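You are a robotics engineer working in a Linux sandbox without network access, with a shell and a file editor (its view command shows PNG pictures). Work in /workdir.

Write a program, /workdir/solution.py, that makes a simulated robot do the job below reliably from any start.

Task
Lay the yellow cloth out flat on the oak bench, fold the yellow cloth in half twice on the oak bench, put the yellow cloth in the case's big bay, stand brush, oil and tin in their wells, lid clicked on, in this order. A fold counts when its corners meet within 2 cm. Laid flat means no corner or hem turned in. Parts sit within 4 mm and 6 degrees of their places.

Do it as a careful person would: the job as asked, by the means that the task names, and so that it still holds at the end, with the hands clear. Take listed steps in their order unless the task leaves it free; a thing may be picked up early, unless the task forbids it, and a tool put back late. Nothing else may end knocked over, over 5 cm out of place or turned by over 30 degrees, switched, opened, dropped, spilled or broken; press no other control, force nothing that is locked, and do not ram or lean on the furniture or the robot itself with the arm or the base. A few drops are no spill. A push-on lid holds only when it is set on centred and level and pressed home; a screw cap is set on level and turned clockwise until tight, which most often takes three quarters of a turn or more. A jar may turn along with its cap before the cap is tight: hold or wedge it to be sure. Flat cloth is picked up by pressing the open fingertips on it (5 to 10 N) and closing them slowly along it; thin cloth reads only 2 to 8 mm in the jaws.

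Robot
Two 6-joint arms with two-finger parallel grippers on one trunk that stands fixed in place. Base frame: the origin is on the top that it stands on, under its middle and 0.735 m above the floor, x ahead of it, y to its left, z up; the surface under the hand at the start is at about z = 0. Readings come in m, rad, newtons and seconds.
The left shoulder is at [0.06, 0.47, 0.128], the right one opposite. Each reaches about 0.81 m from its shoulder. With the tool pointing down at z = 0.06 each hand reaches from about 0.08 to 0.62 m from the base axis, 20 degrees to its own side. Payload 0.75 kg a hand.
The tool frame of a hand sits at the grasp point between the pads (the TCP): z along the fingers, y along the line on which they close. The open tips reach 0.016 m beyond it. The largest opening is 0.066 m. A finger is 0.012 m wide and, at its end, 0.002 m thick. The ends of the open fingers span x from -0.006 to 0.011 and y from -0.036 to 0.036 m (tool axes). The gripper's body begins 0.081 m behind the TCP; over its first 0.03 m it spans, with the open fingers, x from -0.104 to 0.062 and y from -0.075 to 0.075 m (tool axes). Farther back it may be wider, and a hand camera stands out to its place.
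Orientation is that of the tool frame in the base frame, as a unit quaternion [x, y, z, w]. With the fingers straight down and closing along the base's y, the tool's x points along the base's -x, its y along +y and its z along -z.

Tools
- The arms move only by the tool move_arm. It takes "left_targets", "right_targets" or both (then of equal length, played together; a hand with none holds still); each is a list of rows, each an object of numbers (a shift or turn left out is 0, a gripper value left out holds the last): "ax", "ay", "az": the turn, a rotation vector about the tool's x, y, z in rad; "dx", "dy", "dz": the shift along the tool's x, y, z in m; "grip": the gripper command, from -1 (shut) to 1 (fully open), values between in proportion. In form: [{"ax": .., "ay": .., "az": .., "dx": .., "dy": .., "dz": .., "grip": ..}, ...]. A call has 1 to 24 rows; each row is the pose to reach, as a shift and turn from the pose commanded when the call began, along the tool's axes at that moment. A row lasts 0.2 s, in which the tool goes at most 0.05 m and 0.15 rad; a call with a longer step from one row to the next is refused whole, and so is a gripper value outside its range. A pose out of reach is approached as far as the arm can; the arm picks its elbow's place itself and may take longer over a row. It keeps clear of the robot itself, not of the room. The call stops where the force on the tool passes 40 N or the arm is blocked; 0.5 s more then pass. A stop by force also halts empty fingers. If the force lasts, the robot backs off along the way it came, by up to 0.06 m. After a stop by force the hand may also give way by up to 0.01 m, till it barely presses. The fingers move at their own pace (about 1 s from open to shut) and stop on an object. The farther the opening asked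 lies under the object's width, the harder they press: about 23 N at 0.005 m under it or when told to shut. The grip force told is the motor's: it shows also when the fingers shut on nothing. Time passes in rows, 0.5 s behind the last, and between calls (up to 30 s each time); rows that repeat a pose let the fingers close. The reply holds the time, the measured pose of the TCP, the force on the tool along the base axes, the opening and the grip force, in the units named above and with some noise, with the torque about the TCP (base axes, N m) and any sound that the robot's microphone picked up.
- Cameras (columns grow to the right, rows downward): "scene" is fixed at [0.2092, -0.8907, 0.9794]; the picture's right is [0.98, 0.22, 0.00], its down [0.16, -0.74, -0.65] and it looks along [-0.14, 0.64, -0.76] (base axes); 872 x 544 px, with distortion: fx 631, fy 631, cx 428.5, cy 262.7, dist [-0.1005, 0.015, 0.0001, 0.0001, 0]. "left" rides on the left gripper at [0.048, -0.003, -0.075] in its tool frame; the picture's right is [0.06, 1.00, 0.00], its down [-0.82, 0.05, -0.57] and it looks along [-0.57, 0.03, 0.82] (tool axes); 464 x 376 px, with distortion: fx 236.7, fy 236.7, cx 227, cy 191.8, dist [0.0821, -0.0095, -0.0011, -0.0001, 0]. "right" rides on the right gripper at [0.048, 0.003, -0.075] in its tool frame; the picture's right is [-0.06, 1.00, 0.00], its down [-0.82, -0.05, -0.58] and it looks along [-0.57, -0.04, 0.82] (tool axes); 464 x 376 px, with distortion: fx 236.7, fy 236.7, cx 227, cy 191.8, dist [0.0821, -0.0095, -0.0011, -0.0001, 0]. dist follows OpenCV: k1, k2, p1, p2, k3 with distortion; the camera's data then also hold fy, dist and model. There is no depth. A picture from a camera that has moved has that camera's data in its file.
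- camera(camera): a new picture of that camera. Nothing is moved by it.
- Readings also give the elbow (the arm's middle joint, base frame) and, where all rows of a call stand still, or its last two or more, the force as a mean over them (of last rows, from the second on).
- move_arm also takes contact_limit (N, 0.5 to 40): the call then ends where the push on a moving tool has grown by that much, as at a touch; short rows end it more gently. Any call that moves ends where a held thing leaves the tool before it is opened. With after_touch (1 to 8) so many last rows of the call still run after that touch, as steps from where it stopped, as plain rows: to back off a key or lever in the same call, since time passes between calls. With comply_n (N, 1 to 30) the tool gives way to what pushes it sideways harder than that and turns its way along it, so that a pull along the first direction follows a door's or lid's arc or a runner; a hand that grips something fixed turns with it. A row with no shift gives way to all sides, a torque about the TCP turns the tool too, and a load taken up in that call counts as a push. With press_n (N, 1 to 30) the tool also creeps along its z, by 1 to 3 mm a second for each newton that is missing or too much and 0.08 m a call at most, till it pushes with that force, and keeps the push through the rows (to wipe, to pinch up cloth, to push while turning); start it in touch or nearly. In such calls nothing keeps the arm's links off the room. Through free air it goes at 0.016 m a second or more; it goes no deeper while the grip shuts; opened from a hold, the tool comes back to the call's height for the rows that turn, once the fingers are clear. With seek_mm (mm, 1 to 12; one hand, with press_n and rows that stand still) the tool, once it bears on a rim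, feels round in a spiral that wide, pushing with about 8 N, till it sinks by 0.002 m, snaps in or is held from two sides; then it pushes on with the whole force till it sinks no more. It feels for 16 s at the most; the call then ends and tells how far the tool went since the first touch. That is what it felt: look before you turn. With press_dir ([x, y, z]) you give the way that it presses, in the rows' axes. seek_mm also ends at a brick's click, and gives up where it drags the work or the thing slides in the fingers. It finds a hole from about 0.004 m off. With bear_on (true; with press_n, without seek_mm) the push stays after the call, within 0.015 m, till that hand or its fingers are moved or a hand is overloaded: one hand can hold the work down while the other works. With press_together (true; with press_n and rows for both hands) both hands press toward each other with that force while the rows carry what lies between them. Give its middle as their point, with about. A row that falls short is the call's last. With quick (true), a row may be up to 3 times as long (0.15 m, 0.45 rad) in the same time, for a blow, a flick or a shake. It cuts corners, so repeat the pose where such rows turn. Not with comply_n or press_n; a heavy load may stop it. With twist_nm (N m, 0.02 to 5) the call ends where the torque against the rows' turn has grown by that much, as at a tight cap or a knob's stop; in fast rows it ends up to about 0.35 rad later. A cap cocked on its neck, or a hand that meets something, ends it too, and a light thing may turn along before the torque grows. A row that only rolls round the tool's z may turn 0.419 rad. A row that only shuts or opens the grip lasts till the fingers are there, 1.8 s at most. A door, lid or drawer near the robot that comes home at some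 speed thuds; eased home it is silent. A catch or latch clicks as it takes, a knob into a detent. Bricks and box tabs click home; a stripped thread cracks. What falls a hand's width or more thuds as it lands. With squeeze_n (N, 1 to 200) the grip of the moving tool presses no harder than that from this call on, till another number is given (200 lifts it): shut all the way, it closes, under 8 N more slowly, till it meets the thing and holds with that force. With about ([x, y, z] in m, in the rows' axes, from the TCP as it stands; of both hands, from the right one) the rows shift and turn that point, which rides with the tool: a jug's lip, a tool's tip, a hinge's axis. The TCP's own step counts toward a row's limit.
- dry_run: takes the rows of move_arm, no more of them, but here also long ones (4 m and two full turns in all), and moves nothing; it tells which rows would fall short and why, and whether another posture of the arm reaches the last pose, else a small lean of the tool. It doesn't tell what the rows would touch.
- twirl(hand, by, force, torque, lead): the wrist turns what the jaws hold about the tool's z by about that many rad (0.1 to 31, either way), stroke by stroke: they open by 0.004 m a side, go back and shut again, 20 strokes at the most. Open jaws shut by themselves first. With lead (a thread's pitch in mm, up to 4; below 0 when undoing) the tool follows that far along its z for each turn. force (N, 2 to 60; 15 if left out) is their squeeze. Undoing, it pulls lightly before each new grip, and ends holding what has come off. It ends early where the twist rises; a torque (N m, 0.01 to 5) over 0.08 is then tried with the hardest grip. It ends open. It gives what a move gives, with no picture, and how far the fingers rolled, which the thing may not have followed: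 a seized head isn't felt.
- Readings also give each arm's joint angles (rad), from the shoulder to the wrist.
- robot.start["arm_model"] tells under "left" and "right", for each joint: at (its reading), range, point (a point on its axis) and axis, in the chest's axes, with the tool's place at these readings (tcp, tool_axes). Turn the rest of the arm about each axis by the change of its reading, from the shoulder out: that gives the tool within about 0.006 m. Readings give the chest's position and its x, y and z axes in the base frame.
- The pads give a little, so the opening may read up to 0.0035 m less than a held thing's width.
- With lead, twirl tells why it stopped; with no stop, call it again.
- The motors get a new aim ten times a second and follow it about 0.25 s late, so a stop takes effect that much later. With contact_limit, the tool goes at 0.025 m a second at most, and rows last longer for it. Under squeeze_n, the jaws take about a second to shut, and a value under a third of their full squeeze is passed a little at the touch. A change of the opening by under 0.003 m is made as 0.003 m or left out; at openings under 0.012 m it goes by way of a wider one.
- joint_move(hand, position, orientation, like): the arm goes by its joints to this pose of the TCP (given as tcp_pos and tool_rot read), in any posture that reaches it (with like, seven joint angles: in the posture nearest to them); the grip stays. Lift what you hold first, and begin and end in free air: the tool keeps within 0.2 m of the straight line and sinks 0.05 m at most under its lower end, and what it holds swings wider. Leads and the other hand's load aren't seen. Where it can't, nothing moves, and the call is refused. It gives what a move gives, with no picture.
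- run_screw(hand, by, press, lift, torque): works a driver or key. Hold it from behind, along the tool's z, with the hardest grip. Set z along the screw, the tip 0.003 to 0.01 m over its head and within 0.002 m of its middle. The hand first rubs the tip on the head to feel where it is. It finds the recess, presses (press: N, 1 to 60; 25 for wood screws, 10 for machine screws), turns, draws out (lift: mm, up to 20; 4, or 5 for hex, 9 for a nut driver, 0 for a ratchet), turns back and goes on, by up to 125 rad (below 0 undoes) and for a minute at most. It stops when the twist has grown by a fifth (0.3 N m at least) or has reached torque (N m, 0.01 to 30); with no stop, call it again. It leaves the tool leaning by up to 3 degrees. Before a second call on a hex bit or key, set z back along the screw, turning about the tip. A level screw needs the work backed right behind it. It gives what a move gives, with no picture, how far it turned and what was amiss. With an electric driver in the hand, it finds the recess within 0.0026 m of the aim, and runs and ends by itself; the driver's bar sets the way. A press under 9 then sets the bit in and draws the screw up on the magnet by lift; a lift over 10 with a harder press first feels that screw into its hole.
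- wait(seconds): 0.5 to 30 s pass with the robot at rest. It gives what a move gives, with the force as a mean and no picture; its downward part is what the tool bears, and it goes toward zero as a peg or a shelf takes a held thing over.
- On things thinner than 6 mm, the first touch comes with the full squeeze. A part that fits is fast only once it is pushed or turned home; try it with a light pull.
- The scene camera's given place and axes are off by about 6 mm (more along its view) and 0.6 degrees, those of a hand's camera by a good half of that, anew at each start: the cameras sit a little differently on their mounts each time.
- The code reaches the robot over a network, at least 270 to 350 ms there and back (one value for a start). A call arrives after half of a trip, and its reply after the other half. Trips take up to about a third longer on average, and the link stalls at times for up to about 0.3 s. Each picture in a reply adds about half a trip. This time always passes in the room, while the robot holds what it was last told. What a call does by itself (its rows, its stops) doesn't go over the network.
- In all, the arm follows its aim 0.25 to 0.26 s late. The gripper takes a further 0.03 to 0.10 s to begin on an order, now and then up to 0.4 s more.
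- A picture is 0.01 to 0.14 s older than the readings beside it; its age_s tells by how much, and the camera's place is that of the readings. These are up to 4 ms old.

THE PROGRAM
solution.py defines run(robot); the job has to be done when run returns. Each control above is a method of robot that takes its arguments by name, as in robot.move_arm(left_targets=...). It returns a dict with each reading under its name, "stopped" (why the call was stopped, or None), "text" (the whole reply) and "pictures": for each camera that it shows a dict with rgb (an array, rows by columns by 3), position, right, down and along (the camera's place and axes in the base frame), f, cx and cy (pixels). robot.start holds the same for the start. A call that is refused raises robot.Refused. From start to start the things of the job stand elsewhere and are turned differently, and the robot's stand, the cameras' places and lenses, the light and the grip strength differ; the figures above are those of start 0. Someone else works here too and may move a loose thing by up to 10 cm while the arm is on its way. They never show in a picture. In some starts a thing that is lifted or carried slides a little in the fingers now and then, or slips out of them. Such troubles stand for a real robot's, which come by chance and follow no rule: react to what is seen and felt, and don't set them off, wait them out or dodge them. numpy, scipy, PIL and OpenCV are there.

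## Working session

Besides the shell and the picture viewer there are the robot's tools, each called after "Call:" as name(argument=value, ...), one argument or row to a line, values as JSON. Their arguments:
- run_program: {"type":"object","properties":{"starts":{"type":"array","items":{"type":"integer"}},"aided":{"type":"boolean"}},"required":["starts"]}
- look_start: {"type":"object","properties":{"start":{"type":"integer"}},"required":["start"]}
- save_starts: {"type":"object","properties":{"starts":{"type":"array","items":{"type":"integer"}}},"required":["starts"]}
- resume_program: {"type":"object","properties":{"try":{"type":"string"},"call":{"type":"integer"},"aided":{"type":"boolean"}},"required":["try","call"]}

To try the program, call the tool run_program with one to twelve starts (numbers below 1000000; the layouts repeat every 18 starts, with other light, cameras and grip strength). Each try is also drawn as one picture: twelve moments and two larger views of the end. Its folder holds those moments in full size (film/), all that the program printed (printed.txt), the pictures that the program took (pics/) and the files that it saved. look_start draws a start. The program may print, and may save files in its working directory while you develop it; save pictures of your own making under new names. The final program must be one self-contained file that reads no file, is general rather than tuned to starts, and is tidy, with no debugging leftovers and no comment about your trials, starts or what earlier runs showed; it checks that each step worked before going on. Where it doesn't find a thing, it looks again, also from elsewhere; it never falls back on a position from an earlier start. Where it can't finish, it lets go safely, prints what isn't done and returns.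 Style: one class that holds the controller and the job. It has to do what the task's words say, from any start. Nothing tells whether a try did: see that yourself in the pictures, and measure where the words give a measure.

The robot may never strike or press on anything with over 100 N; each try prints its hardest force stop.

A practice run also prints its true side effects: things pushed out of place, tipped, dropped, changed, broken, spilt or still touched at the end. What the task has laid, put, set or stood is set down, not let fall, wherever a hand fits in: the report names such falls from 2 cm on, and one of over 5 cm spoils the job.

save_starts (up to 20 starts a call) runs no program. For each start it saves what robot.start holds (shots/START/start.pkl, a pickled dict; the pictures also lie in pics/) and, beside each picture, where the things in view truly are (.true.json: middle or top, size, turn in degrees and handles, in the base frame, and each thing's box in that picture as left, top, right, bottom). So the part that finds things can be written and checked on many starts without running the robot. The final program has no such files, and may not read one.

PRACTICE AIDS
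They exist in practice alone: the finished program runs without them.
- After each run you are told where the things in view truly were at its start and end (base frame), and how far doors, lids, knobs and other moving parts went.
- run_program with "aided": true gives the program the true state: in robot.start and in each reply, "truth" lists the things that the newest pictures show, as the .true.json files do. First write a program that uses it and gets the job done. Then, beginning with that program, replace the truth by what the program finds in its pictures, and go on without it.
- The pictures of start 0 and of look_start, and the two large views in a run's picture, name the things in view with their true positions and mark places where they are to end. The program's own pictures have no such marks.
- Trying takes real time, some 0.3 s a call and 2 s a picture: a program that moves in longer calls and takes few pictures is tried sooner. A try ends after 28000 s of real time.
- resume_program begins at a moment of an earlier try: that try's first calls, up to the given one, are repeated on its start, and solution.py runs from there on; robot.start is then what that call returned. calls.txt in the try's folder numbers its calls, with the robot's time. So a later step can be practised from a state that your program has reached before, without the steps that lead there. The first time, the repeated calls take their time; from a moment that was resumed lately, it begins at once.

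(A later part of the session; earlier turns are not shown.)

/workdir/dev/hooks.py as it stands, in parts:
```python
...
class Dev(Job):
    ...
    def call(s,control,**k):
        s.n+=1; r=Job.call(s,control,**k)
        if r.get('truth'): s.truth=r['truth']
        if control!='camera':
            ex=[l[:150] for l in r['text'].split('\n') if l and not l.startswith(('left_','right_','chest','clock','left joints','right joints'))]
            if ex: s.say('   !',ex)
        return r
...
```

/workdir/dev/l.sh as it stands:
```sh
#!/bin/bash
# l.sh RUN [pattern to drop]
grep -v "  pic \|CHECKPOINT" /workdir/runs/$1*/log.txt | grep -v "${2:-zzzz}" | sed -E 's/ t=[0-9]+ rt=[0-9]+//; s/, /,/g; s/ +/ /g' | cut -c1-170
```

Call:
run_program(
  starts=[0,7,8,9,10,17],
  aided=true,
)

```text
start 0: the program ran to its end; ended at 646 s after 361 calls; force stops 2, the hardest at 52 N; side effects: none; picture: runs/051_start0/film.png
truly, at the start (base frame, m): yellow cloth middle [0.263, 0.084, 0.017], its own corners [[0.242, 0.12, 0.005], [0.179, 0.042, 0.001], [0.315, 0.001, 0.001], [0.354, 0.211, 0.001]], 30% lying open; oak bench top [0.225, 0.035, 0.0], turned -90.0 degrees; case's big bay top [0.287, -0.29, 0.005], turned -90.0 degrees; small wax tin middle [0.319, 0.235, 0.013], turned 169.0 degrees; small oil bottle middle [0.348, 0.383, 0.04], turned 137.0 degrees; round polish brush middle [0.129, 0.34, 0.032], turned -48.0 degrees; small wax tin lid middle [0.096, 0.184, 0.006], turned 71.0 degrees; small carton of corners middle [0.59, -0.481, 0.025], turned -86.0 degrees; small carton of zip pulls middle [0.59, -0.403, 0.029], turned -90.0 degrees; small carton of sliders middle [0.59, -0.325, 0.033], turned -93.0 degrees; care case middle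 [0.24, -0.29, 0.016], turned -90.0 degrees; small carton of toggles middle [0.59, 0.331, 0.025], turned -85.0 degrees; small carton of clasps middle [0.59, 0.409, 0.029], turned -93.0 degrees; small carton of strap ends middle [0.59, 0.487, 0.033], turned -91.0 degrees
truly, at the end (base frame, m): yellow cloth middle [0.262, 0.079, 0.016], its own corners [[0.239, 0.121, 0.007], [0.18, 0.043, 0.001], [0.315, 0.0, 0.001], [0.356, 0.208, 0.001]], 31% lying open; oak bench top [0.225, 0.035, 0.0], turned -90.0 degrees; case's big bay top [0.325, -0.203, 0.005], turned -111.0 degrees; small wax tin middle [0.211, -0.088, 0.026], turned 118.0 degrees; small oil bottle middle [0.175, -0.15, 0.045], turned 72.0 degrees; round polish brush middle [0.152, -0.21, 0.037], turned -91.0 degrees; small wax tin lid middle [0.208, -0.087, 0.034], turned 62.0 degrees; small carton of strap ends middle [0.59, 0.487, 0.033], turned -91.0 degrees; small carton of clasps middle [0.59, 0.409, 0.029], turned -93.0 degrees; small carton of key rings middle [0.59, 0.565, 0.025], turned -86.0 degrees; care case middle [0.281, -0.186, 0.016], turned -111.0 degrees; small carton of toggles middle [0.59, 0.331, 0.025], turned -85.0 degrees; small carton of sliders middle [0.59, -0.325, 0.033], turned -93.0 degrees; small carton of zip pulls middle [0.59, -0.403, 0.029], turned -90.0 degrees
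job.Unfinished: the lid was not found standing on the bench

start 7: the program ran to its end; ended at 516 s after 318 calls; force stops 0; side effects: none; picture: runs/051_start7/film.png
truly, at the start (base frame, m): yellow cloth middle [0.212, 0.015, 0.014], its own corners [[0.174, 0.025, 0.001], [0.156, -0.068, 0.001], [0.34, -0.016, 0.001], [0.203, 0.177, 0.001]], 37% lying open; oak bench top [0.225, 0.035, 0.0], turned -90.0 degrees; case's big bay top [0.287, -0.29, 0.005], turned -90.0 degrees; small wax tin middle [0.245, 0.31, 0.013], turned -106.0 degrees; small oil bottle middle [0.242, 0.413, 0.04], turned 41.0 degrees; round polish brush middle [0.06, 0.328, 0.032], turned -37.0 degrees; small wax tin lid middle [0.359, 0.243, 0.006], turned 74.0 degrees; small carton of corners middle [0.59, -0.481, 0.025], turned -86.0 degrees; small carton of zip pulls middle [0.59, -0.403, 0.029], turned -90.0 degrees; small carton of sliders middle [0.59, -0.325, 0.033], turned -93.0 degrees; care case middle [0.24, -0.29, 0.016], turned -90.0 degrees; small carton of toggles middle [0.59, 0.331, 0.025], turned -85.0 degrees
truly, at the end (base frame, m): yellow cloth middle [0.212, 0.015, 0.014], its own corners [[0.174, 0.025, 0.001], [0.156, -0.068, 0.001], [0.34, -0.016, 0.001], [0.203, 0.177, 0.001]], 37% lying open; case's big bay top [0.287, -0.291, 0.005], turned -90.0 degrees; small oil bottle middle [0.129, -0.296, 0.045], turned 44.0 degrees; round polish brush middle [0.129, -0.358, 0.037], turned 121.0 degrees; small wax tin lid middle [0.129, -0.224, 0.026], turned -177.0 degrees; small carton of strap ends middle [0.59, 0.487, 0.033], turned -91.0 degrees; small carton of clasps middle [0.59, 0.409, 0.029], turned -93.0 degrees; small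 carton of corners middle [0.59, -0.481, 0.025], turned -86.0 degrees; small carton of key rings middle [0.59, 0.565, 0.025], turned -86.0 degrees; small carton of toggles middle [0.59, 0.331, 0.025], turned -85.0 degrees; small carton of zip pulls middle [0.59, -0.403, 0.029], turned -90.0 degrees; small carton of sliders middle [0.59, -0.325, 0.033], turned -93.0 degrees; care case middle [0.24, -0.291, 0.016], turned -90.0 degrees

start 8: the program ran to its end; ended at 589 s after 336 calls; force stops 1, the hardest at 43 N; side effects: none; picture: runs/051_start8/film.png
truly, at the start (base frame, m): yellow cloth middle [0.224, 0.049, 0.014], its own corners [[0.177, 0.051, 0.001], [0.182, -0.042, 0.001], [0.294, 0.039, 0.001], [0.223, 0.197, 0.033]], 34% lying open; case's big bay top [0.287, -0.29, 0.005], turned -90.0 degrees; small wax tin middle [0.216, 0.214, 0.013], turned 43.0 degrees; small oil bottle middle [0.116, 0.186, 0.04], turned 18.0 degrees; round polish brush middle [0.38, 0.422, 0.032], turned -7.0 degrees; small wax tin lid middle [0.303, 0.369, 0.006], turned -85.0 degrees; small carton of toggles middle [0.59, 0.331, 0.025], turned -85.0 degrees; small carton of clasps middle [0.59, 0.409, 0.029], turned -93.0 degrees; small carton of corners middle [0.59, -0.481, 0.025], turned -86.0 degrees; small carton of zip pulls middle [0.59, -0.403, 0.029], turned -90.0 degrees; small carton of strap ends middle [0.59, 0.487, 0.033], turned -91.0 degrees; small carton of sliders middle [0.59, -0.325, 0.033], turned -93.0 degrees; care case middle [0.24, -0.29, 0.016], turned -90.0 degrees; small carton of key rings middle [0.59, 0.565, 0.025], turned -86.0 degrees
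truly, at the end (base frame, m): yellow cloth middle [0.242, 0.074, 0.013], its own corners [[0.181, 0.048, 0.001], [0.266, 0.007, 0.001], [0.317, 0.06, 0.001], [0.192, 0.229, 0.002]], 33% lying open; oak bench top [0.225, 0.035, 0.0], turned -90.0 degrees; case's big bay top [0.452, -0.137, 0.005], turned -98.0 degrees; small wax tin middle [0.326, -0.035, 0.031], turned 37.0 degrees; small oil bottle middle [0.294, -0.12, 0.045], turned 47.0 degrees; round polish brush middle [0.285, -0.183, 0.037], turned -69.0 degrees; small wax tin lid middle [0.326, -0.035, 0.039], turned -155.0 degrees; small carton of strap ends middle [0.59, 0.487, 0.033], turned -91.0 degrees; small carton of clasps middle [0.59, 0.409, 0.029], turned -93.0 degrees; care case middle [0.405, -0.13, 0.016], turned -98.0 degrees; small carton of key rings middle [0.59, 0.565, 0.025], turned -86.0 degrees; small carton of toggles middle [0.59, 0.331, 0.025], turned -85.0 degrees; small carton of sliders middle [0.59, -0.325, 0.033], turned -93.0 degrees; small carton of zip pulls middle [0.59, -0.403, 0.029], turned -90.0 degrees
job.Unfinished: the lid was not found standing on the bench

start 9: the program ran to its end; ended at 633 s after 364 calls; force stops 1, the hardest at 42 N; side effects: none; picture: runs/051_start9/film.png
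truly, at the start (base frame, m): yellow cloth middle [0.219, 0.029, 0.017], its own corners [[0.166, 0.058, 0.001], [0.142, -0.066, 0.007], [0.296, -0.007, 0.001], [0.281, 0.181, 0.001]], 37% lying open; oak bench top [0.225, 0.035, 0.0], turned -90.0 degrees; case's big bay top [0.287, -0.29, 0.005], turned -90.0 degrees; small wax tin middle [0.379, 0.227, 0.013], turned -161.0 degrees; small oil bottle middle [0.161, 0.368, 0.04], turned 134.0 degrees; round polish brush middle [0.117, 0.259, 0.032], turned 60.0 degrees; small wax tin lid middle [0.209, 0.193, 0.006], turned -87.0 degrees; small carton of corners middle [0.59, -0.481, 0.025], turned -86.0 degrees; small carton of zip pulls middle [0.59, -0.403, 0.029], turned -90.0 degrees; small carton of sliders middle [0.59, -0.325, 0.033], turned -93.0 degrees; care case middle [0.24, -0.29, 0.016], turned -90.0 degrees; small carton of toggles middle [0.59, 0.331, 0.025], turned -85.0 degrees
truly, at the end (base frame, m): yellow cloth middle [0.218, 0.026, 0.016], its own corners [[0.155, 0.055, 0.001], [0.135, -0.062, 0.008], [0.296, -0.007, 0.001], [0.28, 0.181, 0.001]], 38% lying open; oak bench top [0.225, 0.035, 0.0], turned -90.0 degrees; case's big bay top [0.287, -0.29, 0.005], turned -90.0 degrees; small oil bottle middle [0.129, -0.294, 0.045], turned -131.0 degrees; round polish brush middle [0.128, -0.357, 0.037], turned 34.0 degrees; small wax tin lid middle [0.129, -0.223, 0.026], turned 163.0 degrees; small carton of strap ends middle [0.59, 0.487, 0.033], turned -91.0 degrees; small carton of clasps middle [0.59, 0.409, 0.029], turned -93.0 degrees; small carton of corners middle [0.59, -0.481, 0.025], turned -86.0 degrees; small carton of key rings middle [0.59, 0.565, 0.025], turned -86.0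 degrees; small carton of toggles middle [0.59, 0.331, 0.025], turned -85.0 degrees; small carton of zip pulls middle [0.59, -0.403, 0.029], turned -90.0 degrees; small carton of sliders middle [0.59, -0.325, 0.033], turned -93.0 degrees; care case middle [0.24, -0.29, 0.016], turned -90.0 degrees

start 10: the program ran to its end; ended at 524 s after 292 calls; force stops 3, the hardest at 55 N; side effects: none; picture: runs/051_start10/film.png
truly, at the start (base frame, m): yellow cloth middle [0.237, 0.038, 0.014], its own corners [[0.213, 0.06, 0.001], [0.175, -0.023, 0.001], [0.283, -0.038, 0.004], [0.299, 0.182, 0.001]], 31% lying open; oak bench top [0.225, 0.035, 0.0], turned -90.0 degrees; case's big bay top [0.287, -0.29, 0.005], turned -90.0 degrees; small wax tin middle [0.194, 0.485, 0.013], turned 169.0 degrees; small oil bottle middle [0.456, 0.225, 0.04], turned -51.0 degrees; round polish brush middle [0.377, 0.348, 0.032], turned -132.0 degrees; small wax tin lid middle [0.128, 0.203, 0.006], turned -17.0 degrees; small carton of corners middle [0.59, -0.481, 0.025], turned -86.0 degrees; small carton of zip pulls middle [0.59, -0.403, 0.029], turned -90.0 degrees; small carton of sliders middle [0.59, -0.325, 0.033], turned -93.0 degrees; small carton of clasps middle [0.59, 0.409, 0.029], turned -93.0 degrees; small carton of toggles middle [0.59, 0.331, 0.025], turned -85.0 degrees; small carton of strap ends middle [0.59, 0.487, 0.033], turned -91.0 degrees; care case middle [0.24, -0.29, 0.016], turned -90.0 degrees; small carton of key rings middle [0.59, 0.565, 0.025], turned -86.0 degrees
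truly, at the end (base frame, m): yellow cloth middle [0.237, 0.038, 0.014], its own corners [[0.213, 0.06, 0.001], [0.175, -0.023, 0.001], [0.283, -0.038, 0.004], [0.299, 0.182, 0.001]], 31% lying open; oak bench top [0.225, 0.035, 0.0], turned -90.0 degrees; case's big bay top [0.287, -0.29, 0.005], turned -90.0 degrees; small oil bottle middle [0.129, -0.293, 0.045], turned -106.0 degrees; round polish brush middle [0.128, -0.357, 0.037], turned 145.0 degrees; small wax tin lid middle [0.128, -0.223, 0.026], turned -59.0 degrees; small carton of strap ends middle [0.59, 0.487, 0.033], turned -91.0 degrees; small carton of clasps middle [0.59, 0.409, 0.029], turned -93.0 degrees; small carton of corners middle [0.59, -0.481, 0.025], turned -86.0 degrees; small carton of key rings middle [0.59, 0.565, 0.025], turned -86.0 degrees; small carton of toggles middle [0.59, 0.331, 0.025], turned -85.0 degrees; small carton of zip pulls middle [0.59, -0.403, 0.029], turned -90.0 degrees; small carton of sliders middle [0.59, -0.325, 0.033], turned -93.0 degrees; care case middle [0.24, -0.29, 0.016], turned -90.0 degrees

start 17: the program ran to its end; ended at 518 s after 308 calls; force stops 3, the hardest at 49 N; side effects: none; picture: runs/051_start17/film.png
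truly, at the start (base frame, m): yellow cloth middle [0.214, 0.026, 0.017], its own corners [[0.172, 0.055, 0.001], [0.147, -0.029, 0.001], [0.288, 0.006, 0.001], [0.263, 0.172, 0.001]], 31% lying open; oak bench top [0.225, 0.035, 0.0], turned -90.0 degrees; case's big bay top [0.287, -0.29, 0.005], turned -90.0 degrees; small wax tin middle [0.193, 0.395, 0.013], turned -166.0 degrees; small oil bottle middle [0.345, 0.344, 0.04], turned -14.0 degrees; round polish brush middle [0.406, 0.202, 0.032], turned 122.0 degrees; small wax tin lid middle [0.09, 0.212, 0.006], turned -169.0 degrees; small carton of corners middle [0.59, -0.481, 0.025], turned -86.0 degrees; small carton of zip pulls middle [0.59, -0.403, 0.029], turned -90.0 degrees; small carton of sliders middle [0.59, -0.325, 0.033], turned -93.0 degrees; care case middle [0.24, -0.29, 0.016], turned -90.0 degrees; small carton of toggles middle [0.59, 0.331, 0.025], turned -85.0 degrees; small carton of clasps middle [0.59, 0.409, 0.029], turned -93.0 degrees
truly, at the end (base frame, m): yellow cloth middle [0.216, 0.016, 0.015], its own corners [[0.167, 0.051, 0.001], [0.147, -0.027, 0.001], [0.289, 0.007, 0.001], [0.263, 0.171, 0.001]], 34% lying open; case's big bay top [0.287, -0.29, 0.005], turned -90.0 degrees; small wax tin middle [0.128, -0.224, 0.018], turned 115.0 degrees; small oil bottle middle [0.128, -0.294, 0.045], turned -63.0 degrees; round polish brush middle [0.128, -0.357, 0.037], turned 64.0 degrees; small wax tin lid middle [0.229, 0.496, 0.006], turned -77.0 degrees; small carton of corners middle [0.59, -0.481, 0.025], turned -86.0 degrees; small carton of zip pulls middle [0.59, -0.403, 0.029], turned -90.0 degrees; small carton of strap ends middle [0.59, 0.487, 0.033], turned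 -91.0 degrees; small carton of sliders middle [0.59, -0.325, 0.033], turned -93.0 degrees; small carton of key rings middle [0.59, 0.565, 0.025], turned -86.0 degrees; small carton of clasps middle [0.59, 0.409, 0.029], turned -93.0 degrees; small carton of toggles middle [0.59, 0.331, 0.025], turned -85.0 degrees; care case middle [0.24, -0.29, 0.016], turned -90.0 degrees
job.Unfinished: the lid could not be put in its place
```

```bash
cd /workdir; grep -h "REL" runs/051_*/log.txt | sed -E 's/^\[[^]]*\] //' | sort | head -60; grep -n " ! " runs/051_*/log.txt | cut -c1-220 | head -40
```

```text
REL brush measured-true fwd -0.1 left -0.4 dz 0 tilt 0
REL brush measured-true fwd -0.4 left -1.1 dz -2 tilt 0
REL brush measured-true fwd -0.7 left -0.5 dz 1 tilt 0
REL brush measured-true fwd -0.8 left -1.1 dz -3 tilt 1
REL brush measured-true fwd -1.0 left -0.7 dz 0 tilt 0
REL brush measured-true fwd 0.4 left -0.6 dz -3 tilt 1
REL lid measured-true fwd -0.1 left -0.2 dz 1 tilt 0
REL lid measured-true fwd 0.2 left 0.0 dz 0 tilt 1
REL lid measured-true fwd 0.5 left -0.2 dz -2 tilt 1
REL lid measured-true fwd 0.5 left -0.8 dz -1 tilt 0
REL lid measured-true fwd 0.5 left 0.7 dz -1 tilt 0
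REL oil measured-true fwd -0.5 left -0.1 dz -2 tilt 0
REL oil measured-true fwd -1.0 left -0.2 dz 2 tilt 0
REL oil measured-true fwd -3.8 left -0.5 dz 0 tilt 8
REL oil measured-true fwd -6.7 left -0.1 dz 1 tilt 14
REL oil measured-true fwd 0.0 left -0.8 dz -1 tilt 0
REL oil measured-true fwd 0.4 left -0.3 dz -2 tilt 0
REL oil measured-true fwd 0.4 left 0.4 dz 0 tilt 0
REL oil measured-true fwd 1.3 left -0.2 dz -3 tilt 0
REL tin measured-true fwd -0.2 left -1.5 dz -1 tilt 0
REL tin measured-true fwd -0.3 left -1.6 dz -2 tilt 0
REL tin measured-true fwd -0.5 left -1.3 dz 0 tilt 0
REL tin measured-true fwd -0.7 left -1.4 dz 1 tilt 2
REL tin measured-true fwd -0.9 left -0.7 dz -1 tilt 1
REL tin measured-true fwd 1.6 left -0.3 dz 1 tilt 0
runs/051_start0/log.txt:214:[266 t=460 rt=570]    ! ['heard: snap']
runs/051_start0/log.txt:224:[275 t=477 rt=591]    ! ['stops so far: 1, the hardest at 44 N', 'stopped in row 4 (right hand): the force on the tool passed its limit at 44 N (the readings are from after the stop); the comm
runs/051_start0/log.txt:227:[276 t=478 rt=593]    ! ['stops so far: 2, the hardest at 52 N', 'stopped in row 4 (right hand): the force on the tool passed its limit at 52 N (the readings are from after the stop); the comm
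runs/051_start0/log.txt:230:[277 t=480 rt=595]    ! ['stops so far: 2, the hardest at 52 N']
runs/051_start0/log.txt:231:[278 t=483 rt=598]    ! ['stops so far: 2, the hardest at 52 N']
runs/051_start0/log.txt:235:[280 t=485 rt=601]    ! ['stops so far: 2, the hardest at 52 N']
runs/051_start0/log.txt:238:[282 t=487 rt=604]    ! ['stops so far: 2, the hardest at 52 N']
runs/051_start0/log.txt:239:[283 t=488 rt=606]    ! ['stops so far: 2, the hardest at 52 N']
runs/051_start0/log.txt:240:[284 t=490 rt=608]    ! ['stops so far: 2, the hardest at 52 N']
runs/051_start0/log.txt:241:[285 t=491 rt=609]    ! ['stops so far: 2, the hardest at 52 N']
runs/051_start0/log.txt:242:[286 t=492 rt=610]    ! ['stops so far: 2, the hardest at 52 N']
runs/051_start0/log.txt:243:[287 t=493 rt=611]    ! ['stops so far: 2, the hardest at 52 N']
runs/051_start0/log.txt:244:[288 t=494 rt=613]    ! ['stops so far: 2, the hardest at 52 N']
runs/051_start0/log.txt:245:[289 t=496 rt=615]    ! ['stops so far: 2, the hardest at 52 N']
runs/051_start0/log.txt:247:[290 t=498 rt=617]    ! ['stops so far: 2, the hardest at 52 N']
runs/051_start0/log.txt:250:[292 t=499 rt=620]    ! ['stops so far: 2, the hardest at 52 N']
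runs/051_start0/log.txt:251:[293 t=501 rt=623]    ! ['stops so far: 2, the hardest at 52 N']
runs/051_start0/log.txt:252:[294 t=502 rt=624]    ! ['stops so far: 2, the hardest at 52 N']
runs/051_start0/log.txt:253:[295 t=503 rt=625]    ! ['stops so far: 2, the hardest at 52 N']
runs/051_start0/log.txt:254:[296 t=504 rt=627]    ! ['stops so far: 2, the hardest at 52 N']
runs/051_start0/log.txt:255:[297 t=506 rt=628]    ! ['stops so far: 2, the hardest at 52 N']
runs/051_start0/log.txt:256:[298 t=507 rt=630]    ! ['stops so far: 2, the hardest at 52 N']
runs/051_start0/log.txt:258:[299 t=508 rt=632]    ! ['stops so far: 2, the hardest at 52 N']
runs/051_start0/log.txt:261:[300 t=513 rt=639]    ! ['stops so far: 2, the hardest at 52 N']
runs/051_start0/log.txt:263:[301 t=515 rt=643]    ! ['stops so far: 2, the hardest at 52 N']
runs/051_start0/log.txt:265:[302 t=517 rt=647]    ! ['stops so far: 2, the hardest at 52 N']
runs/051_start0/log.txt:266:[303 t=519 rt=650]    ! ['stops so far: 2, the hardest at 52 N']
runs/051_start0/log.txt:269:[304 t=521 rt=653]    ! ['stops so far: 2, the hardest at 52 N']
runs/051_start0/log.txt:273:[306 t=523 rt=656]    ! ['stops so far: 2, the hardest at 52 N']
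runs/051_start0/log.txt:277:[308 t=527 rt=661]    ! ['stops so far: 2, the hardest at 52 N']
runs/051_start0/log.txt:281:[310 t=532 rt=669]    ! ['stops so far: 2, the hardest at 52 N']
runs/051_start0/log.txt:282:[311 t=536 rt=675]    ! ['stops so far: 2, the hardest at 52 N']
runs/051_start0/log.txt:285:[313 t=540 rt=682]    ! ['stops so far: 2, the hardest at 52 N']
runs/051_start0/log.txt:286:[314 t=544 rt=688]    ! ['stops so far: 2, the hardest at 52 N']
runs/051_start0/log.txt:289:[316 t=547 rt=694]    ! ['stops so far: 2, the hardest at 52 N']
runs/051_start0/log.txt:292:[318 t=550 rt=700]    ! ['stops so far: 2, the hardest at 52 N']
runs/051_start0/log.txt:295:[320 t=555 rt=708]    ! ['stops so far: 2, the hardest at 52 N']
runs/051_start0/log.txt:296:[321 t=558 rt=716]    ! ['stops so far: 2, the hardest at 52 N']
runs/051_start0/log.txt:299:[323 t=562 rt=722]    ! ['stops so far: 2, the hardest at 52 N']
runs/051_start0/log.txt:302:[325 t=565 rt=726]    ! ['stops so far: 2, the hardest at 52 N']
```

```bash
cd /workdir && dev/l.sh 051_start8 "match\|lower 0" | awk '/seat tin/{f=1} f' | head -70
```

```text
[171] seat tin [ 0.3195 -0.0413 0. ] 1.03 0.0 0.0035 0.79
[180] at grasp right [ 0.3155 -0.0323 0.0181] off [-0. 0.7 1.1] F [0.8,1.9,3.7] open 0.0655 0.2
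[181] closed tin true [323,-35,0] tilt 0 model [315,-33,0] open 0.0508 F [-1.7,-2.9,6.4]
[181] carry [np.float64(0.034),np.float64(0.037),np.float64(0.032),np.float64(0.041),np.float64(0.037)]
[182] carried tin true [136,-216,44] tilt 0 model [130,-216,42] open 0.0508 F [2.4,5.9,-3.0] OFF [8,9] case [240,-290],-90.0
[184] in hand [-1.4 -1.4 0. ] place [0.4 1.1 0. ]
[184] REL tin measured-true fwd -0.3 left -1.6 dz -2 tilt 0
[205] released tin true [129,-222,5] tilt 0 model [120,-224,90] open 0.0618 F [0.1,1.0,-4.7] OFF [-1,2] case [241,-289],-90.0
[207] case [ 0.3 0.7 -10.6] 96 97 62.0
[207] well red 0.0
[207] shift lid left [0.3038 0.3603 0. ] [ 0.32 -0.04 0. ] -0.42 0.15 0.009
[213] at grasp left [0.3041 0.3615 0.004 ] off [0.3 0.7 0. ] F [-0.8,0.8,10.0] open 0.0658 0.2
[214] closed lid true [303,370,0] tilt 0 model [305,363,0] open 0.056 F [0.7,4.1,11.6]
[215] carry [np.float64(0.016),np.float64(0.014),np.float64(0.026),np.float64(0.015),np.float64(0.028)]
[217] carried lid true [322,-33,9] tilt 1 model [319,-39,8] open 0.056 F [-6.1,11.1,-0.2]
[218] down lid true [323,-35,0] tilt 1 model [320,-40,0] open 0.056 F [-3.1,8.1,2.8]
[220] released lid true [323,-35,0] tilt 0 model [315,-42,98] open 0.0658 F [-0.6,0.7,-5.3]
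[221] seat lid [ 0.3196 -0.0405 0. ] 1.83 0.0 0.0045 0.78
[228] at grasp right [ 0.3134 -0.0322 0.0047] off [0. 1. 0.7] F [5.0,7.0,10.4] open 0.0658 0.5
[229] closed lid true [322,-35,0] tilt 0 model [313,-33,0] open 0.0551 F [-0.3,1.1,4.3]
[229] carry [np.float64(0.034),np.float64(0.039),np.float64(0.034),np.float64(0.045),np.float64(0.039)]
[230] carried lid true [137,-214,46] tilt 0 model [130,-213,45] open 0.0551 F [3.3,6.6,-2.1] OFF [8,8] case [241,-289],-90.0
[232] in hand [-0.8 -1.4 0. ] place [0.6 1.4 0. ]
[232] REL lid measured-true fwd 0.5 left -0.8 dz -1 tilt 0
[248] ! ['heard: snap']
[250] released lid true [129,-222,20] tilt 0 model [122,-225,103] open 0.0661 F [1.0,0.2,-4.4] OFF [0,0] case [241,-289],-90.0
[252] case [-0.1 -0.3 0.2] 87 93 55.0
[252] in place lid [0. 1.6 2. ]
[255] press 12 right [ 0.1203 -0.2271 0.0346] off [ -0.4 -3. -11.4] F [-1.1,-2.0,20.9] open 0.0 23.8
[255] pressed lid true [129,-222,20] tilt 0 model [119,-229,30] open 0.0 F [-1.1,-2.0,20.9] OFF [0,0] case [241,-289],-90.0
[256] press 20 right [ 0.1206 -0.2258 0.0343] off [ -0. -1.6 -11.7] F [-0.8,-2.9,30.4] open 0.0 24.2
[256] pressed lid true [130,-221,20] tilt 0 model [119,-228,30] open 0.0 F [-0.8,-2.9,30.4] OFF [0,0] case [241,-289],-90.0
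[257] press 28 right [ 0.1209 -0.2252 0.0344] off [ 0.2 -1. -11.6] F [-1.3,-3.2,30.8] open 0.0 24.6
[257] pressed lid true [130,-221,20] tilt 0 model [120,-227,30] open 0.0 F [-1.3,-3.2,30.8] OFF [0,0] case [241,-289],-90.0
[260] shift lid right [ 0.1218 -0.2209 0.02 ] [ 0.32 -0.04 0. ] 1.33 0.0 0.004
[268] at grasp right [ 0.1213 -0.2204 0.0247] off [-0.7 0.4 0.7] F [0.9,0.4,3.5] open 0.0661 0.0
[269] closed lid true [129,-221,20] tilt 0 model [121,-221,20] open 0.0551 F [0.2,-0.7,5.5] OFF [0,0] case [241,-289],-90.0
[269] carry [np.float64(0.025),np.float64(0.037),np.float64(0.034),np.float64(0.043),np.float64(0.039)]
[270] carried lid true [321,-39,33] tilt 0 model [312,-36,30] open 0.0548 F [-15.1,-14.5,18.3]
[271] ! ['stops so far: 1,the hardest at 43 N','stopped in row 7 (right hand): the force on the tool passed its limit at 43 N (the readings are from after the stop); the 
[271] down lid true [326,-35,33] tilt 1 model [317,-31,30] open 0.0548 F [0.9,0.5,2.6]
[272] ! ['stops so far: 1,the hardest at 43 N']
[273] ! ['stops so far: 1,the hardest at 43 N']
[273] released lid true [326,-35,33] tilt 0 model [316,-32,112] open 0.0658 F [-0.4,-0.4,-5.9]
[273] seat lid [ 0.3171 -0.0314 0. ] -0.16 0.0 0.0037 2.35
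[274] ! ['stops so far: 1,the hardest at 43 N']
[276] ! ['stops so far: 1,the hardest at 43 N']
[278] ! ['stops so far: 1,the hardest at 43 N']
[280] ! ['stops so far: 1,the hardest at 43 N']
[281] ! ['stops so far: 1,the hardest at 43 N']
[283] ! ['stops so far: 1,the hardest at 43 N']
[285] ! ['stops so far: 1,the hardest at 43 N']
[287] ! ['stops so far: 1,the hardest at 43 N']
[288] ! ['stops so far: 1,the hardest at 43 N']
[289] ! ['stops so far: 1,the hardest at 43 N']
[291] ! ['stops so far: 1,the hardest at 43 N']
[292] ! ['stops so far: 1,the hardest at 43 N']
[294] ! ['stops so far: 1,the hardest at 43 N']
[296] ! ['stops so far: 1,the hardest at 43 N']
[297] ! ['stops so far: 1,the hardest at 43 N']
[299] ! ['stops so far: 1,the hardest at 43 N']
[301] ! ['stops so far: 1,the hardest at 43 N']
[303] ! ['stops so far: 1,the hardest at 43 N']
[305] ! ['stops so far: 1,the hardest at 43 N']
[307] ! ['stops so far: 1,the hardest at 43 N']
[308] ! ['stops so far: 1,the hardest at 43 N']
[310] ! ['stops so far: 1,the hardest at 43 N']
[311] ! ['stops so far: 1,the hardest at 43 N']
[313] ! ['stops so far: 1,the hardest at 43 N']
[315] ! ['stops so far: 1,the hardest at 43 N']
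```

```bash
cd /workdir && sed -i "s/'clock','left joints'/'clock','stops so far','left joints'/" dev/hooks.py && sed -i 's/grep -v "  pic /grep -v "stops so far.[^,]*,[^,]*$\\|  pic /' dev/l.sh && cat dev/l.sh; dev/l.sh 051_start10 "match\|lower 0\|carry \[" | sed 's/stops so far.*N.,//' | awk '/seat oil/{f=1} f' | cut -c1-150 | head -60
```

```text
#!/bin/bash
# l.sh RUN [pattern to drop]
grep -v "stops so far.[^,]*,[^,]*$\|  pic \|CHECKPOINT" /workdir/runs/$1*/log.txt | grep -v "${2:-zzzz}" | sed -E 's/ t=[0-9]+ rt=[0-9]+//; s/, /,/g; s/ +/ /g' | cut -c1-170
[134] seat oil [ 0.1287 -0.1018 0. ] 1.39 0.0 0.0118 1.41
[141] at grasp right [ 0.1272 -0.1019 0.0345] off [-0.6 -0.8 -0.5] F [-1.6,-0.5,2.9] open 0.054 0.0
[142] closed oil true [127,-101,0] tilt 0 model [128,-101,0] open 0.0286 F [-0.7,-2.5,2.3]
[143] carried oil true [131,-278,42] tilt 0 model [131,-278,43] open 0.0286 F [3.2,6.0,-1.5] OFF [3,17] case [240,-290],-90.0
[145] in hand [-0.8 1. 0. ] place [ 1. -0.1 0. ]
[145] REL oil measured-true fwd 0.4 left 0.4 dz 0 tilt 0
[166] released oil true [129,-293,5] tilt 0 model [128,-293,76] open 0.0396 F [1.7,-0.1,-5.5] OFF [1,2] case [240,-290],-90.0
[168] case [ 0.2 -1.2 -3.3] 78 83 52.0
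[168] well red 0.0
[168] shift tin left [0.1954 0.4823 0. ] [ 0.13 -0.1 0. ] 0.09 -0.15 0.007
[177] at grasp left [0.1958 0.483 0.0169] off [ 0.8 0.2 -0.1] F [-0.1,-0.6,5.1] open 0.0656 0.0
[178] closed tin true [251,502,0] tilt 0 model [195,483,0] open 0.0 F [0.5,0.4,2.1]
[180] shift tin left [0.195 0.4827 0. ] [ 0.13 -0.1 0. ] 0.09 -0.15 0.007
[184] shift tin left [0.2531 0.5017 0. ] [ 0.13 -0.1 0. ] 0.16 0.15 0.009
[193] at grasp left [0.2541 0.5026 0.0171] off [0.8 0.9 0.1] F [0.9,0.1,3.6] open 0.0656 0.1
[194] closed tin true [251,501,0] tilt 0 model [253,502,0] open 0.05 F [-1.5,-0.4,4.6]
[198] carried tin true [127,-101,5] tilt 2 model [129,-101,10] open 0.0498 F [1.0,-0.7,2.8]
[199] down tin true [127,-103,0] tilt 0 model [129,-103,3] open 0.0499 F [0.4,-5.5,11.7]
[201] released tin true [128,-103,0] tilt 0 model [127,-103,82] open 0.0619 F [0.9,2.1,-4.9]
[203] seat tin [ 0.1286 -0.1033 0. ] 1.79 0.0 0.0013 -0.78
[212] at grasp right [ 0.127 -0.1023 0.0174] off [-0.4 -0.6 0.4] F [0.8,1.8,3.0] open 0.0656 0.0
[213] closed tin true [126,-103,0] tilt 0 model [127,-102,0] open 0.0503 F [0.8,-1.3,6.6]
[215] carried tin true [135,-233,43] tilt 0 model [137,-233,44] open 0.0503 F [-0.3,1.8,3.1] OFF [7,-8] case [240,-290],-90.0
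[217] in hand [0.3 0.2 0. ] place [2. 0.6 0. ]
[217] REL tin measured-true fwd 1.6 left -0.3 dz 1 tilt 0
[236] released tin true [128,-223,5] tilt 0 model [130,-222,91] open 0.0624 F [-0.5,0.1,-5.8] OFF [-1,2] case [240,-290],-90.0
[238] case [ 0.2 1. -1.8] 87 100 37.0
[238] well red 0.0
[238] shift lid left [0.2421 0.4004 0. ] [ 0.13 -0.1 0. ] -0.37 0.15 0.009
[247] at grasp left [0.2402 0.4005 0.0027] off [-1.5 0.9 -1.3] F [-4.3,3.2,-0.7] open 0.0659 0.0
[248] closed lid true [241,399,0] tilt 0 model [242,400,0] open 0.0557 F [-4.7,3.2,0.7]
[251] carried lid true [126,-101,14] tilt 0 model [128,-101,13] open 0.0557 F [1.0,-3.1,3.5]
[252] down lid true [126,-102,0] tilt 0 model [128,-101,-1] open 0.0557 F [-0.1,-3.1,6.7]
[254] released lid true [127,-102,0] tilt 0 model [128,-99,98] open 0.0657 F [-0.4,2.6,-5.2]
[255] seat lid [ 0.1281 -0.1012 0. ] 1.39 0.0 0.0045 0.79
[262] at grasp right [ 0.1274 -0.1011 0.0038] off [-0.1 0.3 -0.2] F [0.5,2.4,3.2] open 0.066 0.1
[263] closed lid true [126,-102,0] tilt 0 model [127,-101,0] open 0.0551 F [0.3,-1.0,3.8]
[264] carried lid true [137,-211,44] tilt 1 model [138,-211,45] open 0.0551 F [2.4,7.8,-1.2] OFF [9,12] case [240,-290],-90.0
[266] in hand [1.3 1.1 0. ] place [1.5 1.5 0. ]
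[266] REL lid measured-true fwd -0.1 left -0.2 dz 1 tilt 0
[277] ! ['heard: snap']
[280] released lid true [128,-223,20] tilt 0 model [129,-224,104] open 0.066 F [-0.1,-0.2,-6.0] OFF [0,0] case [240,-290],-90.0
[282] case [-1.3 -2.6 -3.8] 65 74 39.0
[282] in place lid [0.2 2.5 2. ]
[287] ! [''stopped in row 7 (right hand): the force on the tool passed its limit at 42 N (the readings are from after the stop); the 
[287] press 12 right [ 0.1265 -0.2252 0.033 ] off [ -0.7 -0.3 -13. ] F [-0.9,-3.1,1.5] open 0.0003 0.7
[287] pressed lid true [128,-223,20] tilt 0 model [127,-225,30] open 0.0003 F [-0.9,-3.1,1.5] OFF [0,0] case [240,-290],-90.0
[288] ! [''stopped in row 4 (right hand): the force on the tool passed its limit at 49 N (the readings are from after the stop); the 
[288] press 20 right [ 0.1266 -0.225 0.033 ] off [ -0.6 -0.2 -13. ] F [-2.5,-1.8,5.0] open 0.0001 0.8
[288] pressed lid true [128,-223,20] tilt 0 model [127,-225,30] open 0.0001 F [-2.5,-1.8,5.0] OFF [0,-1] case [240,-290],-90.0
[289] ! [''stopped in row 4 (right hand): the force on the tool passed its limit at 55 N (the readings are from after the stop); the 
[289] press 28 right [ 0.1268 -0.225 0.0331] off [ -0.4 -0.1 -12.9] F [-1.6,-1.9,4.9] open 0.0 0.2
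[289] pressed lid true [128,-222,20] tilt 0 model [127,-224,30] open 0.0 F [-1.6,-1.9,4.9] OFF [0,0] case [240,-290],-90.0
[292] final tin None model [127,-225,4]
[292] final lid ([128,-223,26],0,[0.02,0.032]) model [127,-225,20]
[292] final oil ([129,-293,45],0,[0.005,0.085]) model [127,-295,4]
[292] final brush ([128,-357,37],0,[0.005,0.069]) model [127,-358,4]
[292] END
```

```bash
cd /workdir && dev/l.sh 051_start17 "match\|lower 0\|carry \[" | sed 's/stops so far.*N.,//' | awk '/shift lid/{f=1} f' | cut -c1-150 | head -40;  dev/l.sh 051_start9 "match\|lower 0\|carry \[" | sed 's/stops so far.*N.,//' | grep -B3 -A3 " ! " | cut -c1-150 | head -40
```

```text
[43] shift lid left [0.0977 0.2108 0. ] [0.24 0.5 0. ] -1.43 0.0 0.012
[49] at grasp left [0.0983 0.2109 0.0045] off [ 0.4 -0.1 0.5] F [1.2,-1.3,3.6] open 0.0658 0.1
[50] closed lid true [91,212,0] tilt 0 model [98,211,0] open 0.056 F [0.8,-1.6,6.6]
[51] carried lid true [231,500,10] tilt 0 model [242,502,11] open 0.056 F [8.0,0.0,-2.6]
[52] down lid true [228,499,0] tilt 0 model [241,501,1] open 0.056 F [-5.2,0.8,34.3]
[53] ! [''stopped in row 1 (left hand): the force on the tool passed its limit at 49 N (the readings are from after the stop); the co
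[54] released lid true [229,495,0] tilt 0 model [242,494,111] open 0.0589 F [-0.4,0.8,-5.6]
[56] relay [ 0.17 -0.09] 0.06569883766450191
[58] case [-1.6 0.4 1.4] 114 134 49.0
[58] shift brush left [0.4658 0.3998 0. ] [ 0.17 -0.09 0. ] -0.17 0.15 0.009
[67] at grasp left [0.4632 0.4012 0.0372] off [-2.4 0.7 -2.8] F [-7.9,1.2,0.2] open 0.0508 0.1
[68] closed brush true [454,402,0] tilt 0 model [466,401,0] open 0.0252 F [-2.3,0.5,1.7]
[71] carried brush true [173,-93,7] tilt 1 model [177,-93,5] open 0.0252 F [-1.6,12.1,-0.4]
[72] down brush true [169,-92,0] tilt 1 model [174,-93,-2] open 0.0252 F [4.5,-15.4,1.4]
[74] released brush true [169,-92,0] tilt 0 model [174,-94,65] open 0.0374 F [0.0,2.9,-5.6]
[75] seat brush [ 0.1736 -0.0926 0. ] 1.28 -0.15 0.009 1.0
[84] at grasp right [ 0.1732 -0.0909 0.0405] off [-0.4 0.5 0.5] F [0.1,2.4,4.2] open 0.051 0.0
[85] closed brush true [169,-92,0] tilt 0 model [173,-91,0] open 0.0267 F [0.6,0.0,2.3]
[87] carried brush true [135,-345,44] tilt 1 model [138,-344,45] open 0.0267 F [2.7,5.9,-0.7] OFF [7,13] case [240,-290],-90.0
[89] in hand [-0.1 -0.4 0. ] place [2.6 0.2 0. ]
[89] REL brush measured-true fwd -0.7 left -0.5 dz 1 tilt 0
[110] released brush true [128,-357,5] tilt 0 model [131,-357,72] open 0.0368 F [0.3,1.0,-5.4] OFF [-1,1] case [240,-290],-90.0
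[112] case [ 1.6 0.5 -0.1] 124 135 61.0
[112] well red 0.0
[112] shift oil left [0.3659 0.4006 0. ] [ 0.17 -0.09 0. ] -0.22 0.15 0.009
[121] at grasp left [0.3651 0.4011 0.0343] off [-1.5 -0.1 -0.7] F [-4.9,0.0,0.0] open 0.0539 0.0
[122] closed oil true [354,402,0] tilt 0 model [367,401,0] open 0.0287 F [-5.2,1.9,-0.7]
[125] carried oil true [173,-92,7] tilt 1 model [177,-92,5] open 0.0287 F [2.1,-12.2,-1.4]
[126] down oil true [170,-90,0] tilt 1 model [174,-91,-3] open 0.0287 F [4.7,-16.0,1.5]
[128] released oil true [170,-89,0] tilt 0 model [174,-91,72] open 0.0397 F [-0.6,3.3,-4.3]
[129] seat oil [ 0.1742 -0.0912 0. ] 1.28 0.0 0.0118 1.4
[136] at grasp right [ 0.173 -0.091 0.0336] off [-1.1 -0.2 -1.4] F [-1.4,-9.2,-0.4] open 0.0536 0.0
[137] closed oil true [169,-89,0] tilt 0 model [173,-90,0] open 0.0287 F [-1.7,-8.4,-0.2]
[138] carried oil true [132,-277,43] tilt 0 model [135,-278,44] open 0.0287 F [2.3,6.4,-1.8] OFF [4,18] case [240,-290],-90.0
[140] in hand [0.1 2.4 0. ] place [1.2 0.7 0. ]
[140] REL oil measured-true fwd -1.0 left -0.2 dz 2 tilt 0
[161] released oil true [128,-294,5] tilt 0 model [132,-295,76] open 0.0397 F [0.4,1.4,-6.2] OFF [-1,1] case [240,-290],-90.0
[163] case [-0.2 -1.2 -3.5] 75 78 47.0
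[163] well red 0.0
[163] shift tin left [0.2013 0.3945 0. ] [ 0.17 -0.09 0. ] -0.49 0.15 0.009
[354] released lid true [128,-225,22] tilt 0 model [130,-225,103] open 0.0659 F [1.4,0.0,-5.9] OFF [0,-1] case [240,-290],-90.0
[356] case [-0.1 1.3 5.4] 70 104 35.0
[356] in place lid [ 1.8 -1. 2. ]
[361] ! ['heard: snap',''stopped in row 12 (right hand): the force on the tool passed its limit at 42 N (the readings are from after 
[361] press 12 right [ 0.1267 -0.2245 0.0342] off [ -1.1 -2.8 -11.8] F [-0.4,-0.8,-0.5] open 0.0 0.2
[361] pressed lid true [129,-223,20] tilt 0 model [128,-226,30] open 0.0 F [-0.4,-0.8,-0.5] OFF [0,0] case [240,-290],-90.0
[364] final tin ([129,-223,18],0,[0.005,0.03]) model [128,-222,4]
```

```bash
cd /workdir && dev/l.sh 051_start17 "lower 0\|carry \[" | sed 's/stops so far.*N.,//' | awk '/shift lid/{f++} f>1' | cut -c1-170 | head -30; grep -l "tilt 14" runs/051*/log.txt;  dev/l.sh 051_start9 "match\|carry \[" | awk '/seat oil/{f=1} /shift tin/{f=0} f' | sed 's/ open.*F / F /; s/case.*//' | head -70
```

```text
[210] shift lid left [0.2405 0.5008 0. ] [ 0.17 -0.09 0. ] 0.17 0.15 0.009
[212] match blue [0.81] [0.2435 0.4978 0. ]
[219] shift lid left [0.2416 0.4972 0. ] [ 0.17 -0.09 0. ] 0.15 0.15 0.009
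[221] match blue [0.95] [0.2416 0.4972 0. ]
[229] shift lid left [0.2416 0.497 0. ] [ 0.17 -0.09 0. ] 0.15 0.15 0.009
[231] match blue [0.93] [0.2416 0.497 0. ]
[238] shift lid left [0.2414 0.4972 0. ] [ 0.17 -0.09 0. ] 0.55 0.15 0.0082
[240] match blue [0.91] [0.2414 0.4972 0. ]
[247] at grasp left [0.2414 0.497 0.0061] off [-0.4 -0.2 2.1] F [-13.2,-5.2,35.3] open 0.0658 0.4
[248] ! [''stopped in row 1 (left hand): the force on the tool passed its limit at 48 N (the readings are from after the stop); the c
[248] closed lid true [229,495,0] tilt 0 model [241,499,0] open 0.0612 F [-2.9,2.1,7.0]
[252] carried lid true [229,495,0] tilt 0 model [178,-89,11] open 0.0638 F [-0.8,6.9,1.1]
[257] match blue [0.01] [ 0.2474 -0.1698 0. ]
[257] match blue [0.] [ 0.1604 -0.0948 0. ]
[259] match blue [0.02] [ 0.1514 -0.1788 0.02 ]
[259] match blue [0.] [ 0.1634 -0.0888 0. ]
[262] match blue [0.02] [0.0066 0.0531 0. ]
[265] match blue [0.68] [0.2376 0.4979 0. ]
[267] match blue [0.93] [0.2429 0.4973 0. ]
[267] shift lid left [0.2418 0.497 0. ] [ 0.17 -0.09 0. ] 0.35 0.15 0.0083
[269] match blue [0.87] [0.2418 0.497 0. ]
[277] shift lid left [0.2415 0.4975 0. ] [ 0.17 -0.09 0. ] -0.25 0.15 0.0082
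[279] match blue [0.96] [0.2415 0.4975 0. ]
[287] shift lid left [0.2414 0.4972 0. ] [ 0.17 -0.09 0. ] 0.55 0.15 0.0086
[289] match blue [0.93] [0.2414 0.4972 0. ]
[295] at grasp left [0.2427 0.4974 0.0062] off [1.2 0.7 2.2] F [-4.0,-5.4,31.5] open 0.0638 0.1
[296] ! [''stopped in row 1 (left hand): the force on the tool passed its limit at 45 N (the readings are from after the stop); the c
[296] closed lid true [229,496,0] tilt 0 model [241,497,0] open 0.065 F [-1.4,1.6,-1.2]
[298] shift lid left [0.2414 0.4967 0. ] [ 0.17 -0.09 0. ] 0.15 0.15 0.0084
[300] match blue [0.83] [0.2414 0.4997 0. ]
runs/051_start7/log.txt
[142] seat oil [ 0.1487 -0.1009 0. ] 1.33 0.0 0.0118 1.4
[149] at grasp right [ 0.1502 -0.1036 0.0336] off [ 0.5 -1.6 -1.4] F [-0.8,-3.8,2.2] open 0.054 0.0
[150] closed oil true [148,-105,0] tilt 0 model [150,-102,0] F [-1.2,-2.2,2.9]
[151] carried oil true [131,-278,46] tilt 0 model [133,-275,45] F [3,17] 
[153] in hand [0.2 1. 0. ] place [0.7 1. 0. ]
[153] REL oil measured-true fwd 0.0 left -0.8 dz -1 tilt 0
[157] lower 0.028 [ 0.4 -0.4 2. ] oil true [128,-295,31] tilt 0 model [130,-291,30] F [-1,0] 
[158] lower 0.026 [ 0.8 -0.3 1.9] oil true [128,-295,29] tilt 0 model [131,-291,28] F [-1,0] 
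[159] lower 0.024 [ 0.3 -0.5 2.1] oil true [128,-295,27] tilt 0 model [130,-291,26] F [-1,0] 
[160] lower 0.022 [-0.1 0.6 2.1] oil true [127,-294,25] tilt 0 model [130,-290,24] F [-2,1] 
[161] lower 0.020 [-0.9 0.1 2. ] oil true [127,-295,23] tilt 0 model [129,-291,22] F [-2,0] 
[162] lower 0.018 [-0.5 1. 2.1] oil true [127,-294,21] tilt 0 model [129,-290,20] F [-2,1] 
[163] lower 0.016 [-0. 0.5 2.1] oil true [127,-295,19] tilt 0 model [130,-290,18] F [-2,0] 
[164] lower 0.014 [0.3 0. 2.5] oil true [128,-295,17] tilt 0 model [130,-291,16] F [-1,0] 
[165] lower 0.012 [0.4 0.2 2.2] oil true [128,-295,15] tilt 0 model [130,-291,14] F [-1,0] 
[166] lower 0.010 [0.4 0. 2.4] oil true [128,-295,13] tilt 0 model [130,-291,12] F [-1,0] 
[167] lower 0.008 [0.4 0. 2.2] oil true [128,-295,11] tilt 0 model [130,-291,10] F [-1,0] 
[168] lower 0.006 [ 0.4 -0.1 2.2] oil true [128,-295,9] tilt 0 model [130,-291,8] F [-1,0] 
[169] lower 0.004 [0.7 0.1 2. ] oil true [128,-295,7] tilt 0 model [131,-291,6] F [-1,0] 
[170] lower 0.002 [0.8 0.3 2.2] oil true [128,-295,5] tilt 0 model [131,-290,4] F [-1,0] 
[171] lower 0.000 [1. 0.9 3.9] oil true [128,-294,5] tilt 0 model [131,-290,4] F [-1,1] 
[173] released oil true [129,-294,5] tilt 0 model [130,-293,74] F [1,1] 
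[175] 
[175] well red 0.0
```

```bash
cd /workdir && sed -n '/^\[210 /,/^\[220 /p' runs/051_start17/log.txt | cut -c1-200; sed -n '205,250p' runs/051_start17/calls.txt | cut -c1-160; ls runs/051_start17/film
```

```text
[210 t=356 rt=460]   pic 23 right in_place ([[0.167, 0.051, 0.001], [0.147, -0.027, 0.001], [0.289, 0.007, 0.001], [0.263, 0.171, 0.001]], 0.34)
[210 t=356 rt=460] case [-1.4 -1.8 -3.4] 63 66 36.0
[210 t=356 rt=460] well red 0.0
[210 t=356 rt=460] CHECKPOINT tin 210
[210 t=356 rt=460] shift lid left [0.2405 0.5008 0.    ] [ 0.17 -0.09  0.  ] 0.17 0.15 0.009
[211 t=358 rt=462]    ! ['stops so far: 1, the hardest at 49 N']
[212 t=358 rt=463]   pic 24 left look_beside ([[0.167, 0.051, 0.001], [0.147, -0.027, 0.001], [0.289, 0.007, 0.001], [0.263, 0.171, 0.001]], 0.34)
[212 t=358 rt=463] match blue [0.81] [0.2435 0.4978 0.    ]
[213 t=360 rt=464]    ! ['stops so far: 1, the hardest at 49 N']
[214 t=362 rt=466]    ! ['stops so far: 1, the hardest at 49 N']
[215 t=363 rt=467]    ! ['stops so far: 1, the hardest at 49 N']
[216 t=364 rt=468]    ! ['stops so far: 1, the hardest at 49 N']
[217 t=365 rt=469]    ! ["left hand out of reach, approached as far as the arm can: row 3 (row 3: the arm would meet the robot's body; short by 0.007 m and 0.0 rad)", 'stops so far: 1, the hardest at 
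[218 t=367 rt=470]    ! ['stops so far: 1, the hardest at 49 N']
[219 t=369 rt=472]    ! ['stops so far: 1, the hardest at 49 N']
[219 t=369 rt=472] shift lid left [0.2416 0.4972 0.    ] [ 0.17 -0.09  0.  ] 0.15 0.15 0.009
[220 t=370 rt=474]    ! ['stops so far: 1, the hardest at 49 N']
205 349.3 s move_arm
206 350.4 s move_arm
207 351.8 s move_arm
208 354.0 s move_arm
209 355.5 s move_arm
210 355.8 s camera
211 358.3 s move_arm
212 358.6 s camera
213 359.9 s move_arm
214 361.8 s move_arm
215 362.9 s move_arm
216 363.9 s move_arm
217 365.4 s move_arm
218 366.6 s move_arm
219 368.8 s move_arm
220 370.1 s move_arm
221 370.4 s camera
222 371.7 s move_arm
223 373.5 s move_arm
224 374.6 s move_arm
225 375.6 s move_arm
226 376.6 s move_arm
227 377.8 s move_arm
228 379.1 s move_arm
229 381.3 s move_arm
230 382.6 s move_arm
231 382.9 s camera
232 384.2 s move_arm
233 386.0 s move_arm
234 387.1 s move_arm
235 388.1 s move_arm
236 389.5 s move_arm
237 390.8 s move_arm
238 393.0 s move_arm
239 394.3 s move_arm
240 394.6 s camera
241 396.5 s move_arm
242 398.3 s move_arm
243 399.4 s move_arm
244 400.4 s move_arm
245 401.4 s move_arm
246 402.9 s move_arm
247 403.9 s move_arm
248 405.0 s move_arm
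249 409.1 s move_arm
250 414.4 s move_arm
00_0s.png
01_31s.png
02_50s.png
03_78s.png
04_102s.png
05_123s.png
06_161s.png
07_201s.png
08_257s.png
09_336s.png
10_420s.png
11_518s.png
```

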